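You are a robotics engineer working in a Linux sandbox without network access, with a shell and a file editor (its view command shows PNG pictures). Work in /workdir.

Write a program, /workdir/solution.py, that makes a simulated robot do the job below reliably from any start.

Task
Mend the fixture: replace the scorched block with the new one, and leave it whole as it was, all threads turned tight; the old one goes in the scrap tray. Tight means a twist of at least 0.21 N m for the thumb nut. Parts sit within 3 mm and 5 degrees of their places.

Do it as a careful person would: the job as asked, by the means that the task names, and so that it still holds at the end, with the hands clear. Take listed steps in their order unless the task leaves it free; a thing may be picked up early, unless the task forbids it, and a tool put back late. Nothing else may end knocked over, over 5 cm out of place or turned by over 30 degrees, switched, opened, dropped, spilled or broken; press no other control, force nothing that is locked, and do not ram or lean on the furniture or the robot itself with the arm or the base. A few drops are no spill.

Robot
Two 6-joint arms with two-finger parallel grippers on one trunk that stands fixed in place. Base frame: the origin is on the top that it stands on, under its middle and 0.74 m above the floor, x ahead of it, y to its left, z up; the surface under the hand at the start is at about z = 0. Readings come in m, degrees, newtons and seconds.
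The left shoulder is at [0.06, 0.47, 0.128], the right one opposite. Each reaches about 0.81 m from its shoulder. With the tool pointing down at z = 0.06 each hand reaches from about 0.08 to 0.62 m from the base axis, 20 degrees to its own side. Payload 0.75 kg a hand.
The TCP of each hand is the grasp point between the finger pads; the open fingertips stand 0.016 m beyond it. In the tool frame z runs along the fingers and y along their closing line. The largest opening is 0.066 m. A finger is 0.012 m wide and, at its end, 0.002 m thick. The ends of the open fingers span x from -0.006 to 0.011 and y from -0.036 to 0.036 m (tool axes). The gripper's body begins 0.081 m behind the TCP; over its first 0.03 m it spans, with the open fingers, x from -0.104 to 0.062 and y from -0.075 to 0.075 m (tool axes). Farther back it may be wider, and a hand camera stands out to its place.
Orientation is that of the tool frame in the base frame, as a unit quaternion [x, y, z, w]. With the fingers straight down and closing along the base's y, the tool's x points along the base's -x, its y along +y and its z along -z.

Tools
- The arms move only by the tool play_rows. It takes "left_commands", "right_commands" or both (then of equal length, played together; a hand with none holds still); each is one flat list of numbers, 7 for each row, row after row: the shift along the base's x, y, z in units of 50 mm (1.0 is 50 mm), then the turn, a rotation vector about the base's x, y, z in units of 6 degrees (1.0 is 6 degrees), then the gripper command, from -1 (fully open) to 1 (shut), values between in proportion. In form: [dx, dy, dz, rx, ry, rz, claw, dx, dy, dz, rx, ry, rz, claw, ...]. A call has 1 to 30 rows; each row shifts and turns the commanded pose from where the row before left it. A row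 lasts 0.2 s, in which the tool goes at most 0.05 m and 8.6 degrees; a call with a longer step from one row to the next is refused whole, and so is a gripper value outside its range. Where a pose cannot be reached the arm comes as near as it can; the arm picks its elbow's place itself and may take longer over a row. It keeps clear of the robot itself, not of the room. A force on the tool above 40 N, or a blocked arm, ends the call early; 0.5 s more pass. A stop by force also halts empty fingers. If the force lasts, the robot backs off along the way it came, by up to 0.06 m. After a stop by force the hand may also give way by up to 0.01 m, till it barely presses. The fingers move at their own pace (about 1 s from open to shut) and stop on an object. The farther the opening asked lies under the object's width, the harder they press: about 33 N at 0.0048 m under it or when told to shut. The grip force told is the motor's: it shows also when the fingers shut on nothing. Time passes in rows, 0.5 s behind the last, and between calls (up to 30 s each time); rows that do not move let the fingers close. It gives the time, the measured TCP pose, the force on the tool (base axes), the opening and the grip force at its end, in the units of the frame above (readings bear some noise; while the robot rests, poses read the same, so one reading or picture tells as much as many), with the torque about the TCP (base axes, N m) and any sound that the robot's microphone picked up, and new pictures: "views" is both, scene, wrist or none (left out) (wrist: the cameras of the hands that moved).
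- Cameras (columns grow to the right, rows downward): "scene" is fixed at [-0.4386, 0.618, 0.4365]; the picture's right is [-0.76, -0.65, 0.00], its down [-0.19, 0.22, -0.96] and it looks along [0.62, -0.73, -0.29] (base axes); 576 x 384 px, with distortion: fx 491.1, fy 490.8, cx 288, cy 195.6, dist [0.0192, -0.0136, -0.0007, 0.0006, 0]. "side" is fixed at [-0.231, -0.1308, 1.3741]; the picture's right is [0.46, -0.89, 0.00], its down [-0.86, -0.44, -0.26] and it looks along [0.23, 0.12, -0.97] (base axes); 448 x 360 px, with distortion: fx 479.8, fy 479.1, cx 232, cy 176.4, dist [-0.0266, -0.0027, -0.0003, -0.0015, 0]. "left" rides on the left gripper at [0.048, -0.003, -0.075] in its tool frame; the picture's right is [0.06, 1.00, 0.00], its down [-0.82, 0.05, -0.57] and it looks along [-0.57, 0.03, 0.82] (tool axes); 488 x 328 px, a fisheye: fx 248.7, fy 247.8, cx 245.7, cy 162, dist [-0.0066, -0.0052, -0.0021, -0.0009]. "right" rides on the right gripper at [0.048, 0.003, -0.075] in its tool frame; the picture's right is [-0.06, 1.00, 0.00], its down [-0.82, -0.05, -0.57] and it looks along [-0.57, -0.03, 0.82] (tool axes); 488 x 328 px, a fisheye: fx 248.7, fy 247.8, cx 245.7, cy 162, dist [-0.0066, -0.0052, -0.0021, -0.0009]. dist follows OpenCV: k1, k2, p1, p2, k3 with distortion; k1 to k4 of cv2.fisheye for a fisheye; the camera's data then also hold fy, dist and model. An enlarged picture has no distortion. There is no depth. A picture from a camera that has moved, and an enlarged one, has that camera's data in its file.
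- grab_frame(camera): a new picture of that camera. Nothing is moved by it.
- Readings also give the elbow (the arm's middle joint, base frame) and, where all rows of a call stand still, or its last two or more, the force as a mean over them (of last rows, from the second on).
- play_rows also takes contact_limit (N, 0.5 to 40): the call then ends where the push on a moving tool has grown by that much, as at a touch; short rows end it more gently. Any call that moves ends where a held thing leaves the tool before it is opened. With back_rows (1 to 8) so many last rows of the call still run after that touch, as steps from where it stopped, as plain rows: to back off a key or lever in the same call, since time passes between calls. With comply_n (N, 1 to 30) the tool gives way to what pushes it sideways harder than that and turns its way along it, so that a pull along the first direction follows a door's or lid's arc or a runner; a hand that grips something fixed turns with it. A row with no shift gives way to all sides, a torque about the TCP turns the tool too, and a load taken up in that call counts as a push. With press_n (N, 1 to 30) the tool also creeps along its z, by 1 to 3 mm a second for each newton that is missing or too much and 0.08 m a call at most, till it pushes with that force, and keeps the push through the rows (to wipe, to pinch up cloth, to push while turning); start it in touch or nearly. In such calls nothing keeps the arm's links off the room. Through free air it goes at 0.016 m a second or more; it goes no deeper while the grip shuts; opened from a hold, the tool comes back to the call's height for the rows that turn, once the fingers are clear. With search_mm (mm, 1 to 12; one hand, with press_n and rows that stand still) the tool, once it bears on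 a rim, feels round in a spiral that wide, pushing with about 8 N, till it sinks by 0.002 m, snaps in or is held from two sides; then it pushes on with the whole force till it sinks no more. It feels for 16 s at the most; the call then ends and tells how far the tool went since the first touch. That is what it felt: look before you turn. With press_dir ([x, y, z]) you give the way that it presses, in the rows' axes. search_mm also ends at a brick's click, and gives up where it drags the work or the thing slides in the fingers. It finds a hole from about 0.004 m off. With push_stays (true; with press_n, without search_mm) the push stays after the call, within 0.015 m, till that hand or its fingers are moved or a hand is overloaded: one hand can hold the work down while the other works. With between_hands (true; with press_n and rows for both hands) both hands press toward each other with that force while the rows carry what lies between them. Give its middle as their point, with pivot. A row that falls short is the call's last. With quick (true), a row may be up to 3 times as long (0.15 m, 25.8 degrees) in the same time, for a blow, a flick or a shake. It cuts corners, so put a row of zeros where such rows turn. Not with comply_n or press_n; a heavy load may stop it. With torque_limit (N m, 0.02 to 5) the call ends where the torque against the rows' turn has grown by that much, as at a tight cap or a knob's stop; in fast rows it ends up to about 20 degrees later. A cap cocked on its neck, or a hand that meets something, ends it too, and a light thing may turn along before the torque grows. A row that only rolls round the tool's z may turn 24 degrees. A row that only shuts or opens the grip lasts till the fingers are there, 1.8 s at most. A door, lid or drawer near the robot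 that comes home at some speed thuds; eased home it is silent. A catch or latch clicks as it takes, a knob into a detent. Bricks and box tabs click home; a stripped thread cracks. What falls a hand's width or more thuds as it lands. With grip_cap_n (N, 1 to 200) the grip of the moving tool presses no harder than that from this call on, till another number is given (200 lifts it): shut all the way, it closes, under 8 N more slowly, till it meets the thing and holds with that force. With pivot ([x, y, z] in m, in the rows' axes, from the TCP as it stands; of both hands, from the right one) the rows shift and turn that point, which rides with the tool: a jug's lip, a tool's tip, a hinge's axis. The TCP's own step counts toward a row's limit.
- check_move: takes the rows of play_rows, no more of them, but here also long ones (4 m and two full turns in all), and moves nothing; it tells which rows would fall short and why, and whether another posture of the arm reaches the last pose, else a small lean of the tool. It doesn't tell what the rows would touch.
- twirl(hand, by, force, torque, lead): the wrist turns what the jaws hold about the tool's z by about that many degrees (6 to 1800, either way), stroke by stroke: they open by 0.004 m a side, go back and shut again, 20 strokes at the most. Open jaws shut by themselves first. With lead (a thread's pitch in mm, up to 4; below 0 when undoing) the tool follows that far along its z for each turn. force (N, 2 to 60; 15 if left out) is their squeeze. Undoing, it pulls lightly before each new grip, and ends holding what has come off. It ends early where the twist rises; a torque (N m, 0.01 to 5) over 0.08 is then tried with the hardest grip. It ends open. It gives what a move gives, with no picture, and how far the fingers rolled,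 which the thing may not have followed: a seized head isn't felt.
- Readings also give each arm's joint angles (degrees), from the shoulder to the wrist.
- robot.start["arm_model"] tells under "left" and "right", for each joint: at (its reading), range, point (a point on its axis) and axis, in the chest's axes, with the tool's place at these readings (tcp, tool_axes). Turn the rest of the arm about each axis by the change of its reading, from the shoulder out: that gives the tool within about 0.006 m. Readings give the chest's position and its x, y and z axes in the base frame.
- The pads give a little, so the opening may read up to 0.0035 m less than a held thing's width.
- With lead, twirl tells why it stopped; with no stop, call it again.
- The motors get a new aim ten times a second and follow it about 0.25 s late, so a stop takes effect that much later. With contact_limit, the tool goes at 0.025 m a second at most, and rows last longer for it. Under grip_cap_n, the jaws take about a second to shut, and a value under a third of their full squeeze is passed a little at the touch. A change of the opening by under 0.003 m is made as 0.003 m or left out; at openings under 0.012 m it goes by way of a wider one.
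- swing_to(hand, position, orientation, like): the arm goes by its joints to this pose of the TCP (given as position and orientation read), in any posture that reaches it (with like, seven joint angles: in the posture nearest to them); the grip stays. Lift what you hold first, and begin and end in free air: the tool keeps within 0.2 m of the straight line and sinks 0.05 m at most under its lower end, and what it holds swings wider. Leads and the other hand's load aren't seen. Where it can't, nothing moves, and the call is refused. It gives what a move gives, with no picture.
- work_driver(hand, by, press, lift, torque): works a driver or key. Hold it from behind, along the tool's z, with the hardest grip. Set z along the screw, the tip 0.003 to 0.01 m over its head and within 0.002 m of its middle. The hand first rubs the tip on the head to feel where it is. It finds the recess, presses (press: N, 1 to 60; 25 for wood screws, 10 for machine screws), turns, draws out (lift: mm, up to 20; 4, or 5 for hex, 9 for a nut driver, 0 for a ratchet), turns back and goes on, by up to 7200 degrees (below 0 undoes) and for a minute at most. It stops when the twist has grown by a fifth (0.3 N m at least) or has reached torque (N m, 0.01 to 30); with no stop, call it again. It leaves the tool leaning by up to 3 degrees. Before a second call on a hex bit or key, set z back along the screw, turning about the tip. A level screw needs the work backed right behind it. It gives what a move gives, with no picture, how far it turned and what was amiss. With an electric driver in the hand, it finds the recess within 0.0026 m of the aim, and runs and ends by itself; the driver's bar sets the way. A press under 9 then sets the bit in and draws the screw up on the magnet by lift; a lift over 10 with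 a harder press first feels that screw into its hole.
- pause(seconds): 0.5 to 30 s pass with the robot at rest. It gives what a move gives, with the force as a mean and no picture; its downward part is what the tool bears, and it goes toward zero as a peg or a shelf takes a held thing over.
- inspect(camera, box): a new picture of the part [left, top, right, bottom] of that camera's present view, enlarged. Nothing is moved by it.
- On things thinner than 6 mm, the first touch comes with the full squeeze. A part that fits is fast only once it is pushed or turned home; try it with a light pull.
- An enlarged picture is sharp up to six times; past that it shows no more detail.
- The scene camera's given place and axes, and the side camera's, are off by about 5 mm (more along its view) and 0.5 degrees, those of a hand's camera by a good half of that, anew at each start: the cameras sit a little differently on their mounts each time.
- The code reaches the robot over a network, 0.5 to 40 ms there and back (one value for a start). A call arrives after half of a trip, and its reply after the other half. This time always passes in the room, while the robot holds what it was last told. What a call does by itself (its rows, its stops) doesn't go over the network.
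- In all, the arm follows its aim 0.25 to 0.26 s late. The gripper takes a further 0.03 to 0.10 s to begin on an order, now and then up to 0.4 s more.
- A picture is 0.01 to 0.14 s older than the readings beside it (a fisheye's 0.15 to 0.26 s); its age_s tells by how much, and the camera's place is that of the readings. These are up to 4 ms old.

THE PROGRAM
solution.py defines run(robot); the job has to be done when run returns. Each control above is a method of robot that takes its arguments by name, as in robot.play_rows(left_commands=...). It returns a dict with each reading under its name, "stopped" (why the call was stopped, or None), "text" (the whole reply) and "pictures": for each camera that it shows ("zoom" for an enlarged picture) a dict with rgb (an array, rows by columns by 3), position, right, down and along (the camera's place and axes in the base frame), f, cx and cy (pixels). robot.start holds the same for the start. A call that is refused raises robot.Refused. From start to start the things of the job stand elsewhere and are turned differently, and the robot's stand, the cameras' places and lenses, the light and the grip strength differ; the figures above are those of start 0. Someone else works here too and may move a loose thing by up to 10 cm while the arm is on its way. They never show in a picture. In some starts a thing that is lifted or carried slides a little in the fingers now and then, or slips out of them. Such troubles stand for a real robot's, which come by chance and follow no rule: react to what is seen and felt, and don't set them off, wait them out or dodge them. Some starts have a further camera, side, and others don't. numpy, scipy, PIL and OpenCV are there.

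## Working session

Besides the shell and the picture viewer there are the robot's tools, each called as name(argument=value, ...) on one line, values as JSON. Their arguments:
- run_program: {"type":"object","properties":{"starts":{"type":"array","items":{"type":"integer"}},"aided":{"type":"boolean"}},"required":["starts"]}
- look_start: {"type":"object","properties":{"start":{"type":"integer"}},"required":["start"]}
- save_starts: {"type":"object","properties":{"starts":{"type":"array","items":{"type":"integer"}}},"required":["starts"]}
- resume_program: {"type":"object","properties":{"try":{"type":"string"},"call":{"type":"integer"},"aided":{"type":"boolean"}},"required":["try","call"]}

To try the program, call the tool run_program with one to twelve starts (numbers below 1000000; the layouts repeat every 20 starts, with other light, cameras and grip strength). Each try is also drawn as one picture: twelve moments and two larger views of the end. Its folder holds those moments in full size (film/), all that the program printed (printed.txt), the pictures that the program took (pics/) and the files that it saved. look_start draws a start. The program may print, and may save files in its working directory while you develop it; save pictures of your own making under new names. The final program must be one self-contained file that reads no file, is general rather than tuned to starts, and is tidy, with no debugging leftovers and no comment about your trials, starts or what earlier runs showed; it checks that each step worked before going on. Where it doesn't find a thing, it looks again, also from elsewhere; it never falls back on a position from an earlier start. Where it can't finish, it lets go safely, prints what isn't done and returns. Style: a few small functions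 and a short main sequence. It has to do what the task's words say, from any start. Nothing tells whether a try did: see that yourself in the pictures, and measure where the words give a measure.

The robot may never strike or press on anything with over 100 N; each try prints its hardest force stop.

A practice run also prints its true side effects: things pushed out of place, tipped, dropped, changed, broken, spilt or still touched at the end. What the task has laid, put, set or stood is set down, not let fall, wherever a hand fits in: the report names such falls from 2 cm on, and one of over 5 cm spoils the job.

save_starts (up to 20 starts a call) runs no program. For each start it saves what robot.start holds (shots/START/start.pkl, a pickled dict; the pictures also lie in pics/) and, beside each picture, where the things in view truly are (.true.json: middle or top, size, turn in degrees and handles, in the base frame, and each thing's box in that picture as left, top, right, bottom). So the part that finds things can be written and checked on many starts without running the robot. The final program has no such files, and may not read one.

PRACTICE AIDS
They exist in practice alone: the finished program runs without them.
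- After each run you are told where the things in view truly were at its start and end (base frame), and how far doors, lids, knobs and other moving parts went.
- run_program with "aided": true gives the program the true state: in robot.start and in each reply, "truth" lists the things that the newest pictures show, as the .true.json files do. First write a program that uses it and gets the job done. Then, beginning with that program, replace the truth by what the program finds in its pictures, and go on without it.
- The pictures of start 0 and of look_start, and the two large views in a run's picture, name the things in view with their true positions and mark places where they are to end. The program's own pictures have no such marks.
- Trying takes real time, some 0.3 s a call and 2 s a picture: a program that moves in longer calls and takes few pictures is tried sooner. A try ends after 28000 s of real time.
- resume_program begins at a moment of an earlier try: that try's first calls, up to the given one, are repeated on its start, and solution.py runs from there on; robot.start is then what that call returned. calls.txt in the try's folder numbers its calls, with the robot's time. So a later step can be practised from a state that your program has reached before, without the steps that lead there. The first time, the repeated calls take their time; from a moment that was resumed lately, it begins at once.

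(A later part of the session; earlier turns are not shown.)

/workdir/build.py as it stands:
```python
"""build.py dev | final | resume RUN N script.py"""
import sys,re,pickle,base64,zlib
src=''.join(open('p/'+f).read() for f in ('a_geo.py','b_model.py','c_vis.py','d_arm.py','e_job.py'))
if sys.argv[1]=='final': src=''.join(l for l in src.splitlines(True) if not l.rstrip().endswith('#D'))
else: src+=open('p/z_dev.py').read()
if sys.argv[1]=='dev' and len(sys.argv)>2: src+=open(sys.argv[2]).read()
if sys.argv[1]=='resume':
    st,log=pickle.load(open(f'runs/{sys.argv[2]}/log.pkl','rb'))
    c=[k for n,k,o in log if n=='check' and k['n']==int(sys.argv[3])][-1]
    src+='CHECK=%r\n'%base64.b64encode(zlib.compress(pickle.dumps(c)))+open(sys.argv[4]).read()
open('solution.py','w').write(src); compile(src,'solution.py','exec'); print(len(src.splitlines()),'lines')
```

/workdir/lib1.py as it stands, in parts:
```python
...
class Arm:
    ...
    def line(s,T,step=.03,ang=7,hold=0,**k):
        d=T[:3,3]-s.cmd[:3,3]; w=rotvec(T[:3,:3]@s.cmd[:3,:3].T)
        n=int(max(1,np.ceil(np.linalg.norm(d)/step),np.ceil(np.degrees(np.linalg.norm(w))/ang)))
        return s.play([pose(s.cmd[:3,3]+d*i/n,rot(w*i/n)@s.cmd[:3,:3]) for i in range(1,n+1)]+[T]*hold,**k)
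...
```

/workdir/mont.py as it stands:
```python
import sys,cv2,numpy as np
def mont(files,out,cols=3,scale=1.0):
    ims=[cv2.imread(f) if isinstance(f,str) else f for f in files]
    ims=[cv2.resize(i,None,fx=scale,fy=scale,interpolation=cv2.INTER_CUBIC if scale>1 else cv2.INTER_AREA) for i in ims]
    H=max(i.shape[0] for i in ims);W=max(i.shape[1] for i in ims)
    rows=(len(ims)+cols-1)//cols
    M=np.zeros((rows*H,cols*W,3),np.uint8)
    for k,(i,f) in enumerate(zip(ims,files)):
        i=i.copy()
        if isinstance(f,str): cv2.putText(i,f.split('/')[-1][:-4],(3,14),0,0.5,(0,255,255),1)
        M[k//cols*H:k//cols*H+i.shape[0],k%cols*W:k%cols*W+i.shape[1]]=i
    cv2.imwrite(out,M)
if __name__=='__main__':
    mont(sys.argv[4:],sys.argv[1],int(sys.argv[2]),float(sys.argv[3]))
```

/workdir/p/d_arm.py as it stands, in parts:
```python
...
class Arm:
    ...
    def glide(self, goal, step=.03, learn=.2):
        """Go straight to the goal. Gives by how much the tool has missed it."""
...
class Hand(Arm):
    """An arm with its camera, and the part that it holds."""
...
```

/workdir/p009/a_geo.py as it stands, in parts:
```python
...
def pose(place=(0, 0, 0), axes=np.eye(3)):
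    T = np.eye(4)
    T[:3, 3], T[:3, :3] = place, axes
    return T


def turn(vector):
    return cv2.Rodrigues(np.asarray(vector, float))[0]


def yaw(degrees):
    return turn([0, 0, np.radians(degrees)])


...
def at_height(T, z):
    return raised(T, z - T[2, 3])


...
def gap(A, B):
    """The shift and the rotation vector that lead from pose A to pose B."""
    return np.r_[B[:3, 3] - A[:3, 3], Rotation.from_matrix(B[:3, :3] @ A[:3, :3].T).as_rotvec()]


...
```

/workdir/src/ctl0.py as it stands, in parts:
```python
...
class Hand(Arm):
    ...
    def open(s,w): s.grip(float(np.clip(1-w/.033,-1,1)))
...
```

View /workdir/tmp/m.png

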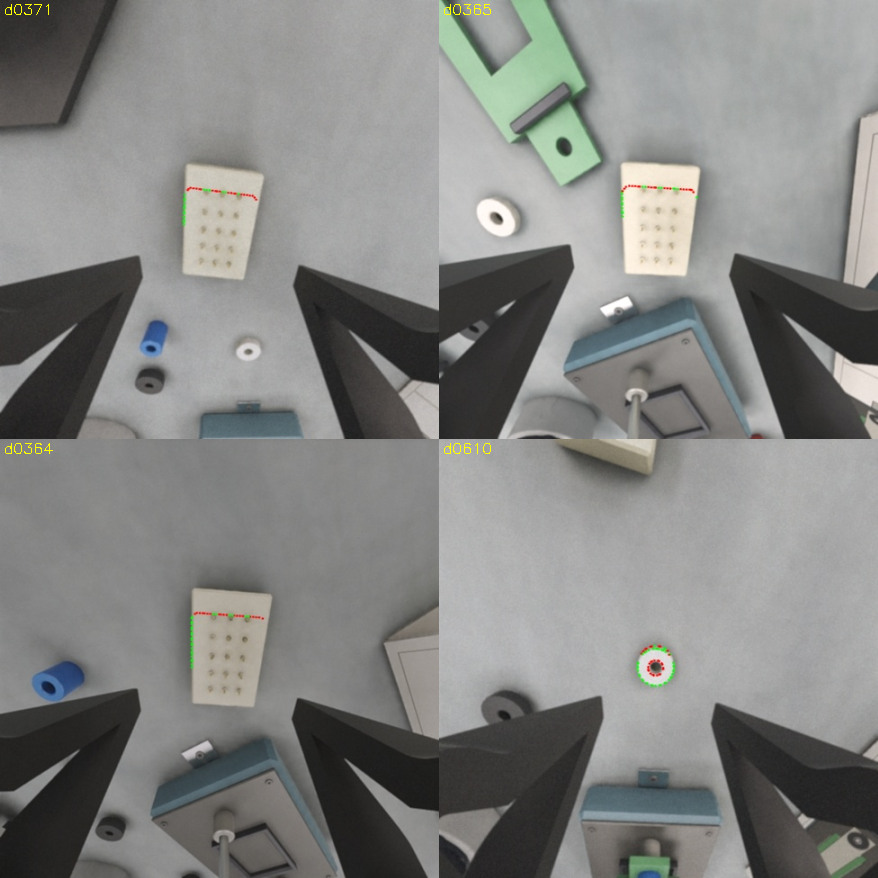

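```bash
cd /workdir; sed -n '/^  6[0-9] /,/^  9[0-9] /p' runs/011_start215/out.txt | grep -v "truth [^t]" | head -40 | cut -c1-170; echo; grep -B7 -A1 "MISHAP" runs/011_start215/out.txt | tail -32 | cut -c1-170
```

```text
  61   105 stroke 7.5 0.0294 -0.06 [ 0.2  0.1 27.1]
  64   110    glide [ 0.1 -0.3 -1.4] miss [ 0.2 -0.6  1.1] z 153.1 F [1.6, -2.5, 1.5]
  66   115 stroke 8.6 0.0307 0.02 [-0.1  0.1 28.7]
  67   116    glide [0. 0. 5.] miss [-0.4  0.5 -1.3] z 158.4 F [-0.8, 0.6, -2.8]
  68   117    glide [0. 0. 5.] miss [-0.5  1.3 -3.5] z 159.9 F [-0.7, 1.6, -2.4]
  69   118 TEXT heard: thud
  71   122    glide [ 0.6 -1.3 -8.8] miss [-0.9  0.2 -0.2] z 152.3 F [-0.3, -1.8, 1.0]
  72   124 MISHAP the fingers have missed the nut
  72   124 ===== mishap left nut
  73   124 TEXT taken
  73   124     truth thrust collar [0.27, 0.027, 0.122] -90.0 0 [0.117, 0.127]
  73   124     truth thrust collar [0.27, -0.109, 0.121] -90.0 0 [0.117, 0.126]
  73   124     truth thumb nut [0.453, 0.204, 0.01] 30.0 174 [0.0, 0.02]
  73   124     truth thumb nut [0.27, -0.108, 0.134] -90.0 0 [0.126, 0.143]
  75   127    glide [ 0.   0.  24.6] miss [-0.2  0.7  1.8] z 178.3 F [-1.3, 2.1, -1.8]
  76   132    glide [ 0.5 -2.2 -1.8] miss [-0.   0.3 -1. ] z 175.5 F [-0.6, 0.9, 2.0]
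  78   133  look left 0.82 [ 0.2  0.6 -0. ] [-0.3  0.1 -0.1]
  78   133  measure nut 0.16 moved [ 0.2  0.8 -5.5] [-0.1  0.   0. ] at [268.6  24.2 124.5]
  78   133 SEATED nut False [ 0.2  0.8 -1.5] 0.16
  79   134    glide [ 0.   0.  12.7] miss [-0.6  0.7 -1.6] z 186.4 F [-3.3, 7.3, -2.6]
  80   137    glide [-97.8 325.4 113.6] miss [-0.3 -2.2  0.1] z 300.1 F [1.2, -1.9, 1.7]
  82   138    cand [  2.7 -40.    0. ] 0 0.69
  82   138    cand [120.  466.7   0. ] 0 0.52
  82   138    cand [-77.3 418.7   0. ] 0 0.48
  82   138  spot nut 0.36 [  6.9 -40.5  -1.1] 0
  82   138  spot nut 0.19 [120.8 468.9   0.2] 0
  82   138  spot nut 0.14 [-84.4 410.4   4.4] 0
  83   140    glide [-29.6 -97.9 -30. ] miss [ 0.9 -0.6 -1. ] z 269.0 F [-0.2, 1.9, -2.4]
  85   141    cand [109.3 392.    0. ] 0 0.44
  85   141    cand [296.   77.3   0. ] 0 0.32
  85   141  spot nut 0.24 [ 91.4 377.1  -1.8] 0
  85   141  spot nut 0.28 [308.2  68.7  13.5] 0
  86   143    glide [ 89.1 -79.3  -9.2] miss [ 0.7  0.1 -1.4] z 258.6 F [-3.1, 2.3, -2.3]
  88   144    cand [434.7 194.7   0. ] 0 0.47
  88   144    cand [301.3  72.    0. ] 0 0.39
  88   144  spot nut 0.85 [445.9 200.3   2.9] 0
  89   147    glide [215.   30.4 -82.4] miss [-0.1 -0.  -1.9] z 174.6 F [-4.5, 3.4, -0.8]
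  90   148    glide [  0.1   0.  -76.1] miss [ 1.9 -1.   7.7] z 106.2 F [-0.7, 0.5, 15.7]

  61   105 stroke 7.5 0.0294 -0.06 [ 0.2  0.1 27.1]
  64   110    glide [ 0.1 -0.3 -1.4] miss [ 0.2 -0.6  1.1] z 153.1 F [1.6, -2.5, 1.5]
  66   115 stroke 8.6 0.0307 0.02 [-0.1  0.1 28.7]
  67   116    glide [0. 0. 5.] miss [-0.4  0.5 -1.3] z 158.4 F [-0.8, 0.6, -2.8]
  68   117    glide [0. 0. 5.] miss [-0.5  1.3 -3.5] z 159.9 F [-0.7, 1.6, -2.4]
  69   118 TEXT heard: thud
  71   122    glide [ 0.6 -1.3 -8.8] miss [-0.9  0.2 -0.2] z 152.3 F [-0.3, -1.8, 1.0]
  72   124 MISHAP the fingers have missed the nut
  72   124 ===== mishap left nut
--
 893  1081    glide [ 0.4  0.5 -0.9] miss [-0.2 -0.8  0.4] z 155.0 F [0.8, -2.5, 4.4]
 894  1082    glide [ 0.2  0.8 -2.9] miss [ 0.2 -0.8  2.7] z 154.8 F [0.1, -1.3, 8.1]
 894  1082 LOWERED nut 0 0.1 -5.6
 897  1085    glide [ 0.  0. 25.] miss [-0.5  0.6 -3.5] z 176.0 F [0.6, 0.4, -2.9]
 899  1086  look left 0.82 [ 0.1 -0.2 -0. ] [ 0.  -0.1  0.1]
 899  1086  measure nut 0.84 moved [-0.9  0.3 -7.4] [ 0.5  0.2 -0. ] at [267.5  23.7 122.6]
 899  1086 SEATED nut False [-0.9  0.3 -3.4] 0.84
 899  1086 MISHAP the nut is not on its seat
 899  1086 ===== mishap left nut
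--
 916  1104    glide [-130.7   20.8    9.9] miss [ 1.1 -0.1  2.7] z 272.7 F [0.8, -3.6, 2.5]
 918  1105    cand [-56. -72.   0.] 0 0.58
 918  1105    cand [  8.  -13.3   0. ] 0 0.49
 918  1105    cand [-45.3 -18.7   0. ] 0 0.44
 918  1105  spot nut 0.45 [-56.2 -67.3  -3.7] 0
 918  1105  spot nut 0.44 [ 11.5 -18.    2.2] 0
 918  1105  spot nut 0.43 [-44.8 -17.3  -1.2] 0
 918  1105 MISHAP the nut is not to be found
 918  1105 ===== mishap left nut
```

```bash
cd /workdir; grep -B5 -A16 "STOPPED" runs/011_start219/out.txt | grep -v "truth \(nest\|press\|thrust\|spacer\|scrap\|new\|test\|leaf\|serv\)" | cut -c1-200 | head -50
```

```text
  72   118  measure nut 0.95 moved [-0.2 -2.5 -0.4] [ 0.2 -0.2  0. ] at [218.8 128.6 157.9]
  72   118    grasp [-2.5 -0.2 18.9] [-0.2 -0.2] 0.0301
  72   118 ===== picked left nut
  72   118 free_place [ 70. 160.   0.] 0.029650617464254278
  73   121    glide [-148.7   31.3    0.1] miss [-1.2  0.2  0.4] z 177.3 F [0.4, -4.9, 0.8]
  74   123 STOPPED stopped in row 7 (left hand): the held thing left the tool; the commanded pose is now the measured one | heard: thud ; stopped in row 7 (left hand): the held thing left the tool; th
  74   123    glide [   1.2   -0.2 -128.4] miss [ 0.4 -0.5 14.9] z 63.8 F [-0.8, 0.2, 0.9]
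  74   123 MISHAP the left arm was stopped (stopped in row 7 (left hand): the held thing left the tool; the commanded pose is now the measured one)
  74   123 ===== mishap left nut
  75   123 TEXT taken
  75   123     truth thumb nut [0.119, -0.033, 0.015] -34.0 45 [-0.004, 0.034]
  75   123     truth thumb nut [0.22, -0.008, 0.134] -90.0 0 [0.126, 0.143]
  75   123     truth scorched block [0.22, 0.06, 0.06] -90.0 0 [0.045, 0.076]
--
 381   512    glide [-0.2  0.8  4.3] miss [0.8 0.7 1.8] z 71.8 F [0.6, 2.1, 1.2]
 382   513    glide [-0.8 -0.7 -1.8] miss [ 0.4 -0.5 -1.3] z 68.7 F [1.4, 6.4, 1.4]
 383   514    glide [-0.4  0.5  1.3] miss [ 0.1 -0.8  1.2] z 71.2 F [-2.7, -7.0, -2.1]
 384   515    glide [-0.1  0.8 -1.2] miss [0.6 0.4 1.2] z 71.2 F [0.2, 0.5, 1.2]
 386   518    glide [ 0.  0. 18.] miss [-0.3 -0.6 -0.5] z 88.6 F [0.4, -0.7, -3.5]
 387   520 STOPPED stopped in row 7 (right hand): the held thing left the tool; the commanded pose is now the measured one | stopped in row 7 (right hand): the held thing left the tool; the commanded 
 387   520    glide [-49.9 -13.2  94.4] miss [  7.8   2.1 -14.5] z 168.5 F [0.8, 1.6, -2.4]
 387   520 MISHAP the right arm was stopped (stopped in row 7 (right hand): the held thing left the tool; the commanded pose is now the measured one)
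 387   520 ===== mishap right scorched block
 388   520 TEXT taken
 388   520     truth thumb nut [0.07, 0.156, 0.009] -34.0 0 [0.0, 0.017]
 388   520     truth thumb nut [0.044, -0.163, 0.009] 88.0 0 [0.0, 0.017]
 388   520     truth scorched block [0.181, 0.051, 0.066] -90.0 13 [0.045, 0.086]
```

```bash
cd /workdir; python3 mont.py tmp/m.png 2 1.2 start0/pics/000_scene.png start0/pics/000_side.png; python3 - <<'E'
import pickle
st,log=pickle.load(open('runs/011_start206/log.pkl','rb'))
import numpy as np
m=st['arm_model']['left']
for k in m: print(k,np.round(m[k],3).tolist() if not isinstance(m[k],str) else m[k])
E
for s in 206 211 212; do grep -B9 Traceback runs/011_start$s/out.txt | cut -c1-330 | tail -7; done; grep -h TIGHT runs/011*/out.txt | tr '\n' ' '
```

```text
at [49.37, 3.2, 0.0, 67.39, 0.02, 110.31, 49.13]
range [[-175.0, 175.0], [-104.0, 70.0], [0.0, 0.0], [2.0, 178.0], [-175.0, 175.0], [-105.0, 126.0], [-175.0, 175.0]]
point [[0.06, 0.47, -0.048], [0.06, 0.47, 0.0], [0.06, 0.47, 0.0], [0.11, 0.412, 0.296], [0.232, 0.269, 0.363], [0.294, 0.197, 0.396], [0.293, 0.199, 0.291]]
axis [[0.0, 0.0, -1.0], [0.759, 0.651, 0.0], [0.0, 0.0, 0.0], [0.759, 0.651, 0.0], [-0.614, 0.716, -0.332], [0.759, 0.651, -0.0], [0.01, -0.012, 1.0]]
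  File "solution.py", line 748, in pick
    raise Mishap(f"the fingers have missed the {part.name}")
<run_path>.Mishap: the fingers have missed the sleeve

During handling of the above exception, another exception occurred:

Traceback (most recent call last):
  File "<stdin>", line 5, in <module>
numpy._core._exceptions._UFuncOutputCastingError: Cannot cast ufunc 'multiply' output from dtype('float64') to dtype('bool') with casting rule 'same_kind'
```

View /workdir/tmp/m.png

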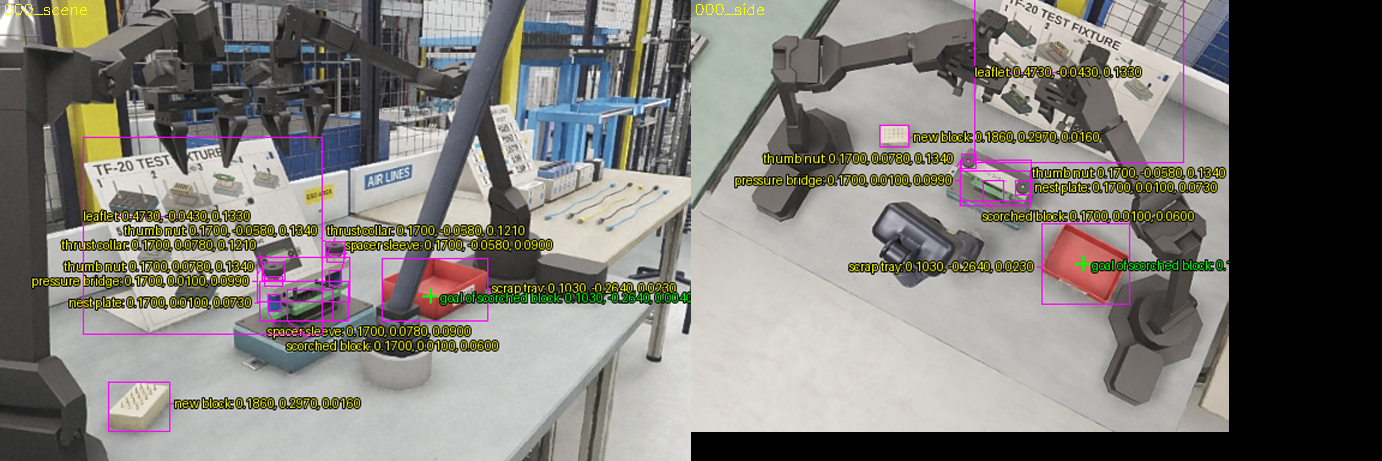

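```bash
cd /workdir; ls shots | tr '\n' ' '; ls shots/0 shots/0/pics; python3 - <<'E'
import json,glob
for s in range(20):
    d={}
    for f in glob.glob(f'shots/{s}/pics/*.true.json')+glob.glob(f'shots/{s}/*.true.json'):
        j=json.load(open(f)); j=j if isinstance(j,list) else j.get('things',j)
        for t in j: d[t['name']]=t
    if s==0: print(d['leaflet'])
    l=d['leaflet']
    print(s,'leaf',l['centre'][:2],l.get('yaw'),'| fix',d['nest plate']['centre'][:2],'| new',d.get('new block',{}).get('centre',[0,0])[:2],'| tray',d['scrap tray']['centre'][:2],d['scrap tray'].get('yaw'))
E
```

```text
0 1 10 11 12 13 14 15 16 17 18 19 2 3 4 5 6 7 8 9 shots/0:
pics
start.pkl

shots/0/pics:
000_left.json
000_left.png
000_left.true.json
000_right.json
000_right.png
000_right.true.json
000_scene.json
000_scene.png
000_scene.true.json
000_side.json
000_side.png
000_side.true.json
{'name': 'leaflet', 'centre': [0.473, -0.043, 0.133], 'size': [0.42, 0.193, 0.265], 'yaw': -90.0, 'tilt': 0, 'foot_top_z': [0.0, 0.265], 'box': [25, 106, 280, 315]}
0 leaf [0.473, -0.043] -90.0 | fix [0.17, 0.01] | new [0.186, 0.297] | tray [0.103, -0.264] -92.0
1 leaf [0.507, 0.207] -82.0 | fix [0.22, 0.06] | new [0.173, 0.275] | tray [0.194, -0.243] -109.0
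2 leaf [0.53, -0.076] -92.0 | fix [0.22, -0.04] | new [0.299, 0.125] | tray [0.291, -0.295] -69.0
3 leaf [0.396, 0.111] -102.0 | fix [0.17, 0.01] | new [0.2, 0.246] | tray [0.183, -0.284] -64.0
4 leaf [0.459, 0.034] -92.0 | fix [0.17, 0.01] | new [0.162, 0.212] | tray [0.228, -0.249] -71.0
5 leaf [0.461, 0.009] -77.0 | fix [0.17, 0.01] | new [0.243, 0.146] | tray [0.134, -0.25] -122.0
6 leaf [0.495, 0.108] -72.0 | fix [0.22, 0.06] | new [0.127, 0.26] | tray [0.316, -0.248] -92.0
7 leaf [0.499, 0.09] -103.0 | fix [0.22, -0.04] | new [0.191, 0.307] | tray [0.243, -0.383] -52.0
8 leaf [0.446, 0.164] -98.0 | fix [0.17, 0.01] | new [0.141, 0.233] | tray [0.218, -0.261] -79.0Traceback (most recent call last):
  File "<stdin>", line 8, in <module>
KeyError: 'leaflet'
```

```bash
cd /workdir; python3 mont.py tmp/m.png 3 0.8 runs/011_start215/d0088.jpg runs/011_start213/d0018.jpg runs/011_start213/d0021.jpg runs/011_start210/d0009.jpg runs/011_start210/d0012.jpg shots/10/pics/000_scene.png
```

```text
(no output)
```

View /workdir/tmp/m.png

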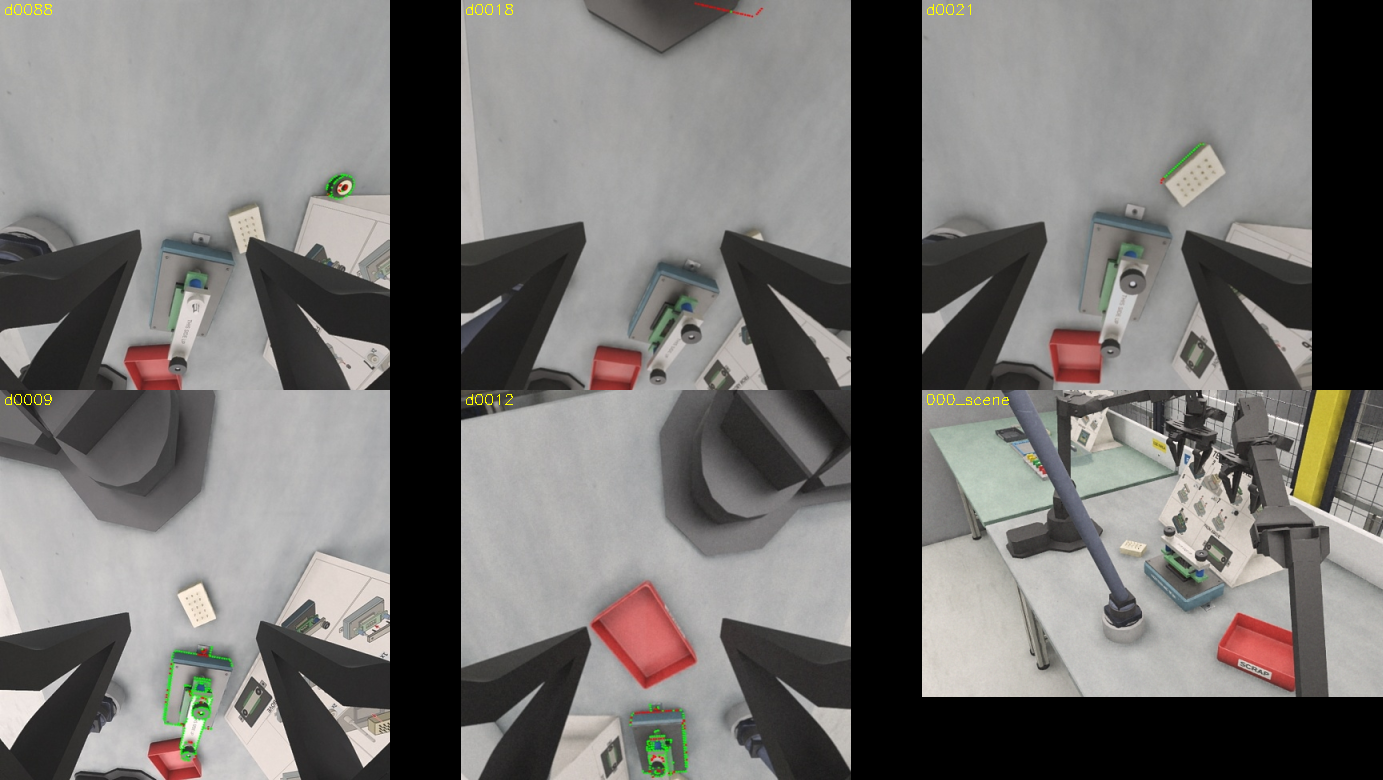

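```bash
cd /workdir; python3 - <<'E'
import json,glob,pickle
for s in range(9,20):
    d={}
    for f in glob.glob(f'shots/{s}/pics/*.true.json'):
        j=json.load(open(f)); j=j if isinstance(j,list) else j.get('things',j)
        for t in j: d[t['name']]=t
    l=d.get('leaflet',dict(centre=[0,0]))
    print(s,'leaf',l['centre'][:2],l.get('yaw'),l.get('size'),'| fix',d['nest plate']['centre'][:2],'| new',d.get('new block',{}).get('centre',[0,0])[:2],'| tray',d['scrap tray']['centre'][:2],d['scrap tray'].get('yaw'))
st,log=pickle.load(open('runs/011_start215/log.pkl','rb'))
last=None
for n,k,o in log:
    for t in (o or {}).get('truth',[]):
        if t['name']=='leaflet' and (t['centre'],t['yaw'])!=last: last=(t['centre'],t['yaw']); print(k['n'],last)
print(list(st['arm_model']['left']), st['arm_model'].keys())
E
sed -n '/^  90 /,/^ 104 /p' runs/011_start215/out.txt | cut -c1-140;  python3 mont.py tmp/m.png 3 0.9 shots/9/pics/000_scene.png shots/9/pics/000_left.png shots/3/pics/000_left.png shots/10/pics/000_left.png shots/0/pics/000_left.png shots/0/pics/000_right.png
```

```text
9 leaf [0, 0] None None | fix [0.22, -0.09] | new [0.276, 0.12] | tray [0.298, -0.377] -120.0
10 leaf [0.435, 0.17] -96.0 [0.42, 0.193, 0.265] | fix [0.22, 0.06] | new [0.187, 0.269] | tray [0.216, -0.242] -63.0
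11 leaf [0.442, -0.04] -96.0 [0.42, 0.193, 0.265] | fix [0.17, 0.01] | new [0.238, 0.178] | tray [0.19, -0.25] -83.0
12 leaf [0.535, 0.118] -91.0 [0.42, 0.193, 0.265] | fix [0.22, 0.01] | new [0.254, 0.192] | tray [0.294, -0.209] -106.0
13 leaf [0.556, -0.057] -83.0 [0.42, 0.193, 0.265] | fix [0.27, 0.01] | new [0.338, 0.191] | tray [0.224, -0.273] -82.0
14 leaf [0.509, -0.113] -86.0 [0.42, 0.193, 0.265] | fix [0.22, -0.04] | new [0.305, 0.245] | tray [0.249, -0.276] -61.0
15 leaf [0.562, 0.0] -76.0 [0.42, 0.193, 0.265] | fix [0.27, -0.04] | new [0.34, 0.11] | tray [0.242, -0.33] -72.0
16 leaf [0.464, 0.034] -85.0 [0.42, 0.193, 0.265] | fix [0.17, 0.01] | new [0.274, 0.351] | tray [0.173, -0.23] -106.0
17 leaf [0.476, -0.084] -92.0 [0.42, 0.193, 0.265] | fix [0.17, 0.01] | new [0.253, 0.187] | tray [0.228, -0.293] -79.0
18 leaf [0.546, -0.004] -91.0 [0.42, 0.193, 0.265] | fix [0.27, 0.01] | new [0.27, 0.237] | tray [0.235, -0.333] -73.0
19 leaf [0.496, 0.09] -84.0 [0.42, 0.193, 0.265] | fix [0.22, 0.06] | new [0.276, 0.316] | tray [0.187, -0.234] -126.0
1 ([0.562, 0.0, 0.133], -76.0)
90 ([0.567, -0.004, 0.133], -77.0)
93 ([0.588, -0.01, 0.133], -84.0)
96 ([0.595, -0.015, 0.133], -85.0)
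['at', 'range', 'point', 'axis', 'slides', 'tcp', 'tool_axes'] dict_keys(['left', 'right'])
  90   148    glide [  0.1   0.  -76.1] miss [ 1.9 -1.   7.7] z 106.2 F [-0.7, 0.5, 15.7]
  92   149  measure nut 0.86 moved [ 8.9  1.7 -2.7] [ 0.1 -0.   0. ] at [454.9 202.   -2.7]
  93   151    glide [  7.1   2.8 -65.3] miss [-1.6 -2.2 -0.5] z 40.3 F [0.0, -0.4, 3.1]
  95   152  measure nut 0.81 moved [ 0.   0.6 -0.5] [ 0.1  0.1 -0. ] at [454.9 202.6  -3.1]
  96   153    glide [  1.8   2.6 -24.6] miss [ 0.7 -0.3  1.6] z 16.9 F [0.3, 0.4, 9.3]
  97   154    glide [-0.7  0.3 -1.6] miss [ 0.7 -0.3  1.6] z 16.9 F [-0.6, -0.5, 6.9]
  98   155    glide [-0.7  0.3 -1.6] miss [ 0.5 -0.2  1.6] z 17.0 F [-2.4, 1.4, 4.4]
  99   156    glide [-0.5  0.2 -1.6] miss [ 0.4 -0.2  1.6] z 17.0 F [-1.7, 1.4, 5.0]
 101   160    glide [  0.    0.  159.5] miss [-1.   0.7 -1. ] z 175.5 F [-0.9, 0.4, -3.0]
 103   161  measure nut 0.78 moved [-0.   0.4 -2.1] [0.3 0.3 0. ] at [454.2 203.3 155.3]
 103   161    grasp [ 0.4 -0.  20.6] [-0.3  0.3] 0.0307
 103   161 ===== picked left nut
 103   161 free_place [120.  80.   0.] 0.029171803112714858
 104   164    glide [-334.3 -123.2    2.7] miss [ 1.2 -0.7 -2. ] z 176.5 F [-1.2, 4.5, -2.7]
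```

View /workdir/tmp/m.png

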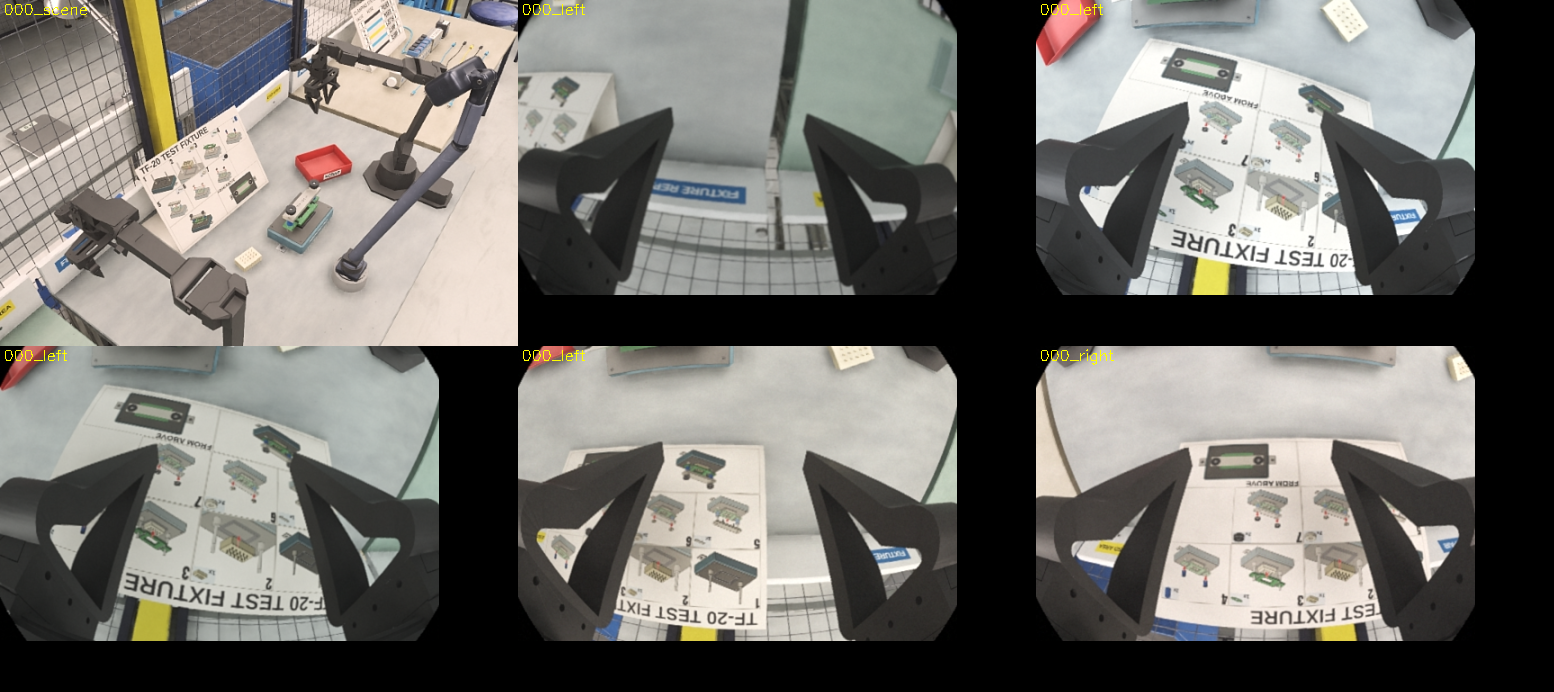

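```bash
cd /workdir; cat > tmp/x1.py <<'E'

def _run(robot):
    hands = [Hand(robot, n, []) for n in ("left", "right")]
    STATE.update(hands=hands)
    for h in hands: h.glide(h.lookouts[0])
    h = hands[0]
    for p in [(.1,.2,.02), (-.02,.11,.02), (-.016,.356,.02), (.6,0,.02), (.06,.33,.02),(.06,.33,.18)]:
        T = pose(p, h.facing); rows = []; c = h.command
        for G in (at_height(T, .2), T):
            rows += [*(gap(c, G) / np.repeat([.05, np.radians(6)], 3)).tolist(), -1]; c = G
        t=time.time(); o = robot.r.check_move(left_commands=rows)
        print(p, '%.1f'%(time.time()-t), {k: v for k, v in o.items() if k not in ('pictures',)})
E
python3 build.py dev tmp/x1.py
```

```text
988 lines
```

run_program(starts=[0], aided=true)

```text
start 0: the program ran to its end; ended at 7 s after 8 calls; force stops 0; side effects: none; picture: runs/012_start0/film.png
truly, at the start (base frame, m): new block middle [0.186, 0.297, 0.016], turned 119.0 degrees; nest plate middle [0.17, 0.01, 0.073], turned -90.0 degrees; pressure bridge middle [0.17, 0.01, 0.099], turned -90.0 degrees; spacer sleeve middle [0.17, 0.078, 0.09], turned -90.0 degrees; thrust collar middle [0.17, 0.078, 0.121], turned -90.0 degrees; spacer sleeve middle [0.17, -0.058, 0.09], turned -90.0 degrees; thrust collar middle [0.17, -0.058, 0.121], turned -90.0 degrees; thumb nut middle [0.17, 0.078, 0.134], turned -90.0 degrees; thumb nut middle [0.17, -0.058, 0.134], turned -90.0 degrees; scorched block middle [0.17, 0.01, 0.06], turned -90.0 degrees; scrap bin top [0.103, -0.264, 0.004], turned -92.0 degrees; leaflet middle [0.473, -0.043, 0.133], turned -90.0 degrees; scrap tray middle [0.103, -0.264, 0.023], turned -92.0 degrees
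truly, at the end (base frame, m): new block middle [0.186, 0.297, 0.016], turned 119.0 degrees; nest plate middle [0.17, 0.01, 0.073], turned -90.0 degrees; pressure bridge middle [0.17, 0.01, 0.099], turned -90.0 degrees; spacer sleeve middle [0.17, 0.078, 0.09], turned -90.0 degrees; thrust collar middle [0.17, 0.078, 0.121], turned -90.0 degrees; spacer sleeve middle [0.17, -0.058, 0.09], turned -90.0 degrees; thrust collar middle [0.17, -0.058, 0.121], turned -90.0 degrees; thumb nut middle [0.17, 0.078, 0.134], turned -90.0 degrees; thumb nut middle [0.17, -0.058, 0.134], turned -90.0 degrees; scorched block middle [0.17, 0.01, 0.06], turned -90.0 degrees; scrap bin top [0.103, -0.264, 0.004], turned -92.0 degrees; scrap tray middle [0.103, -0.264, 0.023], turned -92.0 degrees
9], 'yaw': -90.0, 'tilt': 0, 'foot_top_z': [0.117, 0.126]}, {'name': 'thumb nut', 'centre': [0.17, 0.078, 0.134], 'size': [0.032, 0.03, 0.017], 'yaw': -90.0, 'tilt': 0, 'foot_top_z': [0.126, 0.143]}, {'name': 'thumb nut', 'centre': [0.17, -0.058, 0.134], 'size': [0.032, 0.03, 0.017], 'yaw': -90.0, 'tilt': 0, 'foot_top_z': [0.126, 0.143]}, {'name': 'scorched block', 'centre': [0.17, 0.01, 0.06], 'size': [0.07, 0.046, 0.031], 'yaw': -90.0, 'tilt': 0, 'foot_top_z': [0.045, 0.076]}, {'name': 'scrap bin', 'top': [0.103, -0.264, 0.004], 'size': [0.164, 0.119], 'yaw': -92.0}, {'name': 'scrap tray', 'centre': [0.103, -0.264, 0.023], 'size': [0.17, 0.125, 0.045], 'yaw': -92.0, 'tilt': 0, 'foot_top_z': [0.0, 0.045]}]}
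(0.06, 0.33, 0.18) 0.1 {'stopped': None, 'text': 'every row is in reach', 'every row is in reach': '', 'truth': [{'name': 'new block', 'centre': [0.186, 0.297, 0.016], 'size': [0.07, 0.046, 0.031], 'yaw': 119.0, 'tilt': 0, 'foot_top_z': [0.0, 0.031]}, {'name': 'nest plate', 'centre': [0.17, 0.01, 0.073], 'size': [0.168, 0.056, 0.013], 'yaw': -90.0, 'tilt': 0, 'foot_top_z': [0.067, 0.08]}, {'name': 'pressure bridge', 'centre': [0.17, 0.01, 0.099], 'size': [0.168, 0.036, 0.036], 'yaw': -90.0, 'tilt': 0, 'foot_top_z': [0.081, 0.117]}, {'name': 'spacer sleeve', 'centre': [0.17, 0.078, 0.09], 'size': [0.02, 0.019, 0.03], 'yaw': -90.0, 'tilt': 0, 'foot_top_z': [0.075, 0.105]}, {'name': 'thrust collar', 'centre': [0.17, 0.078, 0.121], 'size': [0.025, 0.024, 0.009], 'yaw': -90.0, 'tilt': 0, 'foot_top_z': [0.117, 0.126]}, {'name': 'spacer sleeve', 'centre': [0.17, -0.058, 0.09], 'size': [0.02, 0.019, 0.03], 'yaw': -90.0, 'tilt': 0, 'foot_top_z': [0.075, 0.105]}, {'name': 'thrust collar', 'centre': [0.17, -0.058, 0.121], 'size': [0.025, 0.024, 0.009], 'yaw': -90.0, 'tilt': 0, 'foot_top_z': [0.117, 0.126]}, {'name': 'thumb nut', 'centre': [0.17, 0.078, 0.134], 'size': [0.032, 0.03, 0.017], 'yaw': -90.0, 'tilt': 0, 'foot_top_z': [0.126, 0.143]}, {'name': 'thumb nut', 'centre': [0.17, -0.058, 0.134], 'size': [0.032, 0.03, 0.017], 'yaw': -90.0, 'tilt': 0, 'foot_top_z': [0.126, 0.143]}, {'name': 'scorched block', 'centre': [0.17, 0.01, 0.06], 'size': [0.07, 0.046, 0.031], 'yaw': -90.0, 'tilt': 0, 'foot_top_z': [0.045, 0.076]}, {'name': 'scrap bin', 'top': [0.103, -0.264, 0.004], 'size': [0.164, 0.119], 'yaw': -92.0}, {'name': 'scrap tray', 'centre': [0.103, -0.264, 0.023], 'size': [0.17, 0.125, 0.045], 'yaw': -92.0, 'tilt': 0, 'foot_top_z': [0.0, 0.045]}]}
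real 16 s
```

```bash
cd /workdir; sed "s/'truth'.*//" runs/012_start0/printed.txt | cut -c1-700; cat > tmp/x1.py <<'E'

def _run(robot):
    hands = [Hand(robot, n, []) for n in ("left", "right")]
    STATE.update(hands=hands)
    for h in hands: h.glide(h.lookouts[0])
    rng = np.random.default_rng(int(robot.start['left_position'][0]*1e4)); data = []; t0 = time.time()
    while time.time() - t0 < 240:
        h = hands[rng.integers(2)]; s = h.side
        p = [rng.uniform(-.18, .22), s * rng.uniform(.0, .5), rng.choice([.02, .02, .1, .175])]
        a = rng.uniform(0, 6.28); tilt = rng.choice([0, 0, rng.uniform(0, 1)])
        T = pose(p, turn(tilt * np.array([np.cos(a), np.sin(a), 0])) @ yaw(rng.uniform(-180, 180)) @ h.facing); rows = []; c = h.command
        for G in (pose([.17, s * .27, .25], T[:3, :3]), at_height(T, .2), T):
            rows += [*(gap(c, G) / np.repeat([.05, np.radians(6)], 3)).tolist(), -1]; c = G
        try: o = robot.r.check_move(**{h.name + '_commands': rows})
        except robot.Refused as e: o = dict(text=str(e))
        data.append((h.name, T, o['text']))
    pickle.dump(data, open('cm.pkl', 'wb')); print(len(data))
E
python3 build.py dev tmp/x1.py
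```

```text
(0.1, 0.2, 0.02) 1.0 {'stopped': None, 'text': 'every row is in reach', 'every row is in reach': '', 
(-0.02, 0.11, 0.02) 0.3 {'stopped': None, 'text': "left hand would fall short: row 2 (row 2: the arm would meet the robot's body; short by 0.154 m and 0.0 degrees; no clear posture reaches the last pose from here; it does with the tool turned by [-11.0, -11.0, 0.0] degrees about the base axes)", 'left hand would fall short': "row 2 (row 2: the arm would meet the robot's body; short by 0.154 m and 0.0 degrees; no clear posture reaches the last pose from here; it does with the tool turned by [-11.0, -11.0, 0.0] degrees about the base axes)", 
(-0.016, 0.356, 0.02) 0.3 {'stopped': None, 'text': "left hand would fall short: row 2 (row 2: the arm would meet the robot's body; short by 0.087 m and 0.0 degrees; no clear posture reaches the last pose from here)", 'left hand would fall short': "row 2 (row 2: the arm would meet the robot's body; short by 0.087 m and 0.0 degrees; no clear posture reaches the last pose from here)", 
(0.6, 0, 0.02) 0.3 {'stopped': None, 'text': 'left hand would fall short: row 1, 2 (row 1: the arm is stretched; short by 0.196 m and 0.0 degrees; no clear posture reaches the last pose from here)', 'left hand would fall short': 'row 1, 2 (row 1: the arm is stretched; short by 0.196 m and 0.0 degrees; no clear posture reaches the last pose from here)', 
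(0.06, 0.33, 0.02) 0.2 {'stopped': None, 'text': 'every row is in reach', 'every row is in reach': '', 
(0.06, 0.33, 0.18) 0.1 {'stopped': None, 'text': 'every row is in reach', 'every row is in reach': '', 
real 16 s
993 lines
```

run_program(starts=[0,1], aided=true)

```text
start 0: the program ran to its end; ended at 10 s after 1111 calls; force stops 0; side effects: none; picture: runs/013_start0/film.png
truly, at the start (base frame, m): new block middle [0.186, 0.297, 0.016], turned 119.0 degrees; nest plate middle [0.17, 0.01, 0.073], turned -90.0 degrees; pressure bridge middle [0.17, 0.01, 0.099], turned -90.0 degrees; spacer sleeve middle [0.17, 0.078, 0.09], turned -90.0 degrees; thrust collar middle [0.17, 0.078, 0.121], turned -90.0 degrees; spacer sleeve middle [0.17, -0.058, 0.09], turned -90.0 degrees; thrust collar middle [0.17, -0.058, 0.121], turned -90.0 degrees; thumb nut middle [0.17, 0.078, 0.134], turned -90.0 degrees; thumb nut middle [0.17, -0.058, 0.134], turned -90.0 degrees; scorched block middle [0.17, 0.01, 0.06], turned -90.0 degrees; scrap bin top [0.103, -0.264, 0.004], turned -92.0 degrees; leaflet middle [0.473, -0.043, 0.133], turned -90.0 degrees; scrap tray middle [0.103, -0.264, 0.023], turned -92.0 degrees
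truly, at the end (base frame, m): new block middle [0.186, 0.297, 0.016], turned 119.0 degrees; nest plate middle [0.17, 0.01, 0.073], turned -90.0 degrees; pressure bridge middle [0.17, 0.01, 0.099], turned -90.0 degrees; spacer sleeve middle [0.17, 0.078, 0.09], turned -90.0 degrees; thrust collar middle [0.17, 0.078, 0.121], turned -90.0 degrees; spacer sleeve middle [0.17, -0.058, 0.09], turned -90.0 degrees; thrust collar middle [0.17, -0.058, 0.121], turned -90.0 degrees; thumb nut middle [0.17, 0.078, 0.134], turned -90.0 degrees; thumb nut middle [0.17, -0.058, 0.134], turned -90.0 degrees; scorched block middle [0.17, 0.01, 0.06], turned -90.0 degrees; scrap bin top [0.103, -0.264, 0.004], turned -92.0 degrees; scrap tray middle [0.103, -0.264, 0.023], turned -92.0 degrees
1109
real 251 s

start 1: the program ran to its end; ended at 11 s after 1117 calls; force stops 0; side effects: none; picture: runs/013_start1/film.png
truly, at the start (base frame, m): new block middle [0.173, 0.275, 0.016], turned 63.0 degrees; nest plate middle [0.22, 0.06, 0.073], turned -90.0 degrees; pressure bridge middle [0.22, 0.06, 0.099], turned -90.0 degrees; spacer sleeve middle [0.22, 0.128, 0.09], turned -90.0 degrees; thrust collar middle [0.22, 0.128, 0.121], turned -90.0 degrees; spacer sleeve middle [0.22, -0.008, 0.09], turned -90.0 degrees; thrust collar middle [0.22, -0.008, 0.121], turned -90.0 degrees; thumb nut middle [0.22, 0.128, 0.134], turned -90.0 degrees; thumb nut middle [0.22, -0.008, 0.134], turned -90.0 degrees; scorched block middle [0.22, 0.06, 0.06], turned -90.0 degrees; scrap bin top [0.194, -0.243, 0.004], turned -109.0 degrees; leaflet middle [0.507, 0.207, 0.133], turned -82.0 degrees; scrap tray middle [0.194, -0.243, 0.023], turned -109.0 degrees
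truly, at the end (base frame, m): new block middle [0.173, 0.275, 0.016], turned 63.0 degrees; nest plate middle [0.22, 0.06, 0.073], turned -90.0 degrees; pressure bridge middle [0.22, 0.06, 0.099], turned -90.0 degrees; spacer sleeve middle [0.22, 0.128, 0.09], turned -90.0 degrees; thrust collar middle [0.22, 0.128, 0.121], turned -90.0 degrees; spacer sleeve middle [0.22, -0.008, 0.09], turned -90.0 degrees; thrust collar middle [0.22, -0.008, 0.121], turned -90.0 degrees; thumb nut middle [0.22, 0.128, 0.134], turned -90.0 degrees; thumb nut middle [0.22, -0.008, 0.134], turned -90.0 degrees; scorched block middle [0.22, 0.06, 0.06], turned -90.0 degrees; scrap bin top [0.194, -0.243, 0.004], turned -109.0 degrees; scrap tray middle [0.194, -0.243, 0.023], turned -109.0 degrees; leaflet middle [0.507, 0.207, 0.133], turned -82.0 degrees
1115
real 251 s
```

```bash
cd /workdir; cat > t18.py <<'E'
import pickle,re,numpy as np,cv2,collections
D=sum((pickle.load(open(f'runs/013_start{s}/cm.pkl','rb')) for s in (0,1)),[])
c=collections.Counter(re.sub(r'[-\d.]+','#',(re.search(r'\(row (\d: [^;]*)',t) or [0,t])[1][2:]) for _,_,t in D); print(c)
im=np.full((500,1500,3),255,'u1')
def dot(k,p,col,sc=1000): cv2.circle(im,(int(250+500*k+p[0]*sc),int(250-p[1]*sc)),3,col,-1)
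for k in range(3):
    for g in range(-200,201,50):
        cv2.line(im,(500*k+250+g,0),(500*k+250+g,500),(200,200,200) if g else (0,0,0)); cv2.line(im,(500*k,250+g),(500*k+500,250+g),(200,200,200) if g else (0,0,0))
for n,T,t in D:
    if T[2,2]>-.999: continue
    s=1 if n=='left' else -1
    m=re.search(r'\(row (\d): ([^;]*)',t)
    if m and m[1]=='1': continue
    col=(0,170,0) if not m else ((0,0,255) if m[1]=='3' else (0,160,255)) if 'body' in m[2] else (255,0,0)
    I=np.linalg.inv(T)
    if T[2,3]<.05:
        p=(I@[0,0,0,1])[:2]
        if abs(p).max()<.25: dot(0,p,col)
        p=(I@[.06,.47*s,0,1])[:2]
        if abs(p).max()<.25: dot(1,p,col)
        dot(2,[T[0,3],T[1,3]*s-.25],col)
cv2.imwrite('tmp/m.png',im)
E
python3 t18.py
```

```text
Counter({'ery row is in reach': 1197, " the arm would meet the robot's body": 513, ' joint # at its end (# is at the shoulder)': 494, " the arm can't take that pose from this posture": 16, ' joint #, # at its end (# is at the shoulder)': 4})
```

View /workdir/tmp/m.png

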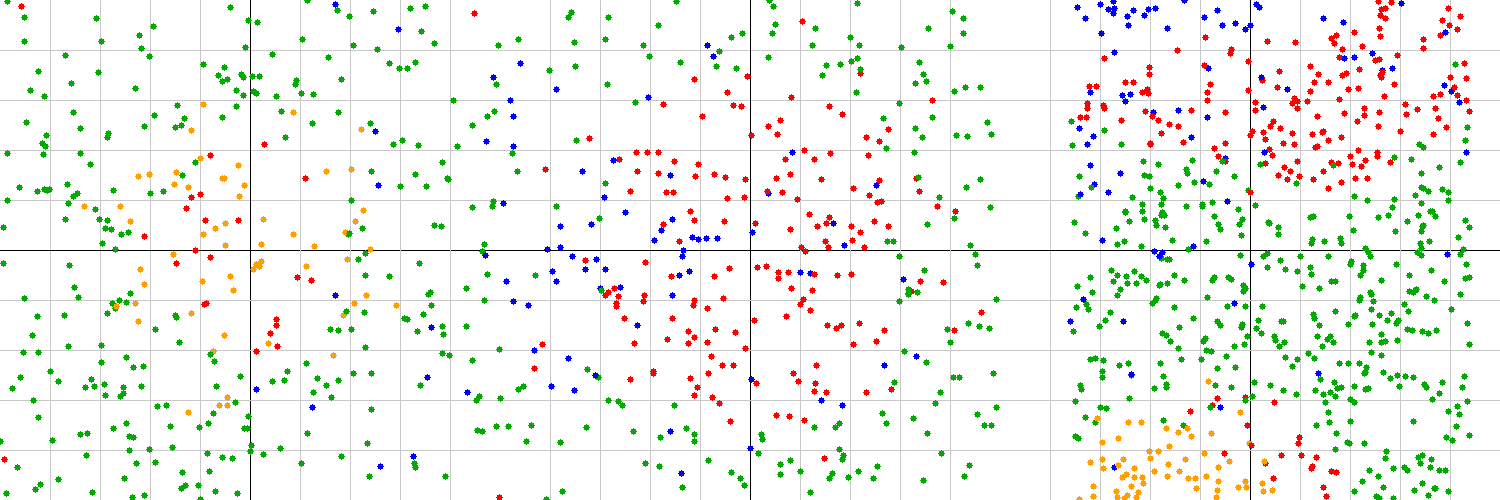

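```bash
cd /workdir; grep -h "glide \[0. 0. 5.\]" runs/01[01]*/out.txt | sed 's/.*miss \[//; s/\] z.*,/ F/; s/\]//' | awk '{print $3,$5}' | sort -n | head -12 | tr '\n' ';'; echo; python3 - <<'E'
import pickle,cv2,numpy as np
ims=[]
for r,ns in (('011_start207',(610,196,199)),('011_start204',(188,180,196))):
    st,log=pickle.load(open(f'runs/{r}/log.pkl','rb'))
    for n,k,o in log:
        if n=='inspect' and k['n'] in ns:
            im=cv2.imdecode(o['pictures']['zoom']['rgb'],1)
            sh=[kk for nn,kk,_ in log if nn=='show' and kk['n']==k['n']][0]; p=o['pictures']['zoom']
            c=min((T[:3,3] for nm,T,m in sh['parts'] if nm=='collar' and T is not None),key=lambda c:np.linalg.norm(c-sh['T'][:3,3]))
            q=(c-sh['cam'][:3,3])@sh['cam'][:3,:3]; u,v=(p['f']*q[:2]/q[2]+[p['cx'],p['cy']]).astype(int); w=int(p['f']*.024/q[2])
            ims.append(cv2.resize(im[v-w:v+w,u-w:u+w],(200,200),interpolation=cv2.INTER_CUBIC))
cv2.imwrite('tmp/m.png',np.hstack(ims))
E
```

```text
-4.1 -1.7;-4. -2.5;-3.5 -2.4;-3.5 -2.9;-3.3 -1.5;-3.1 -2.9;-2.8 -3.0;-2.8 -3.1;-2.8 -3.4;-2.8 -3.5;-2.6 -2.9;-2.5 -3.2;
```

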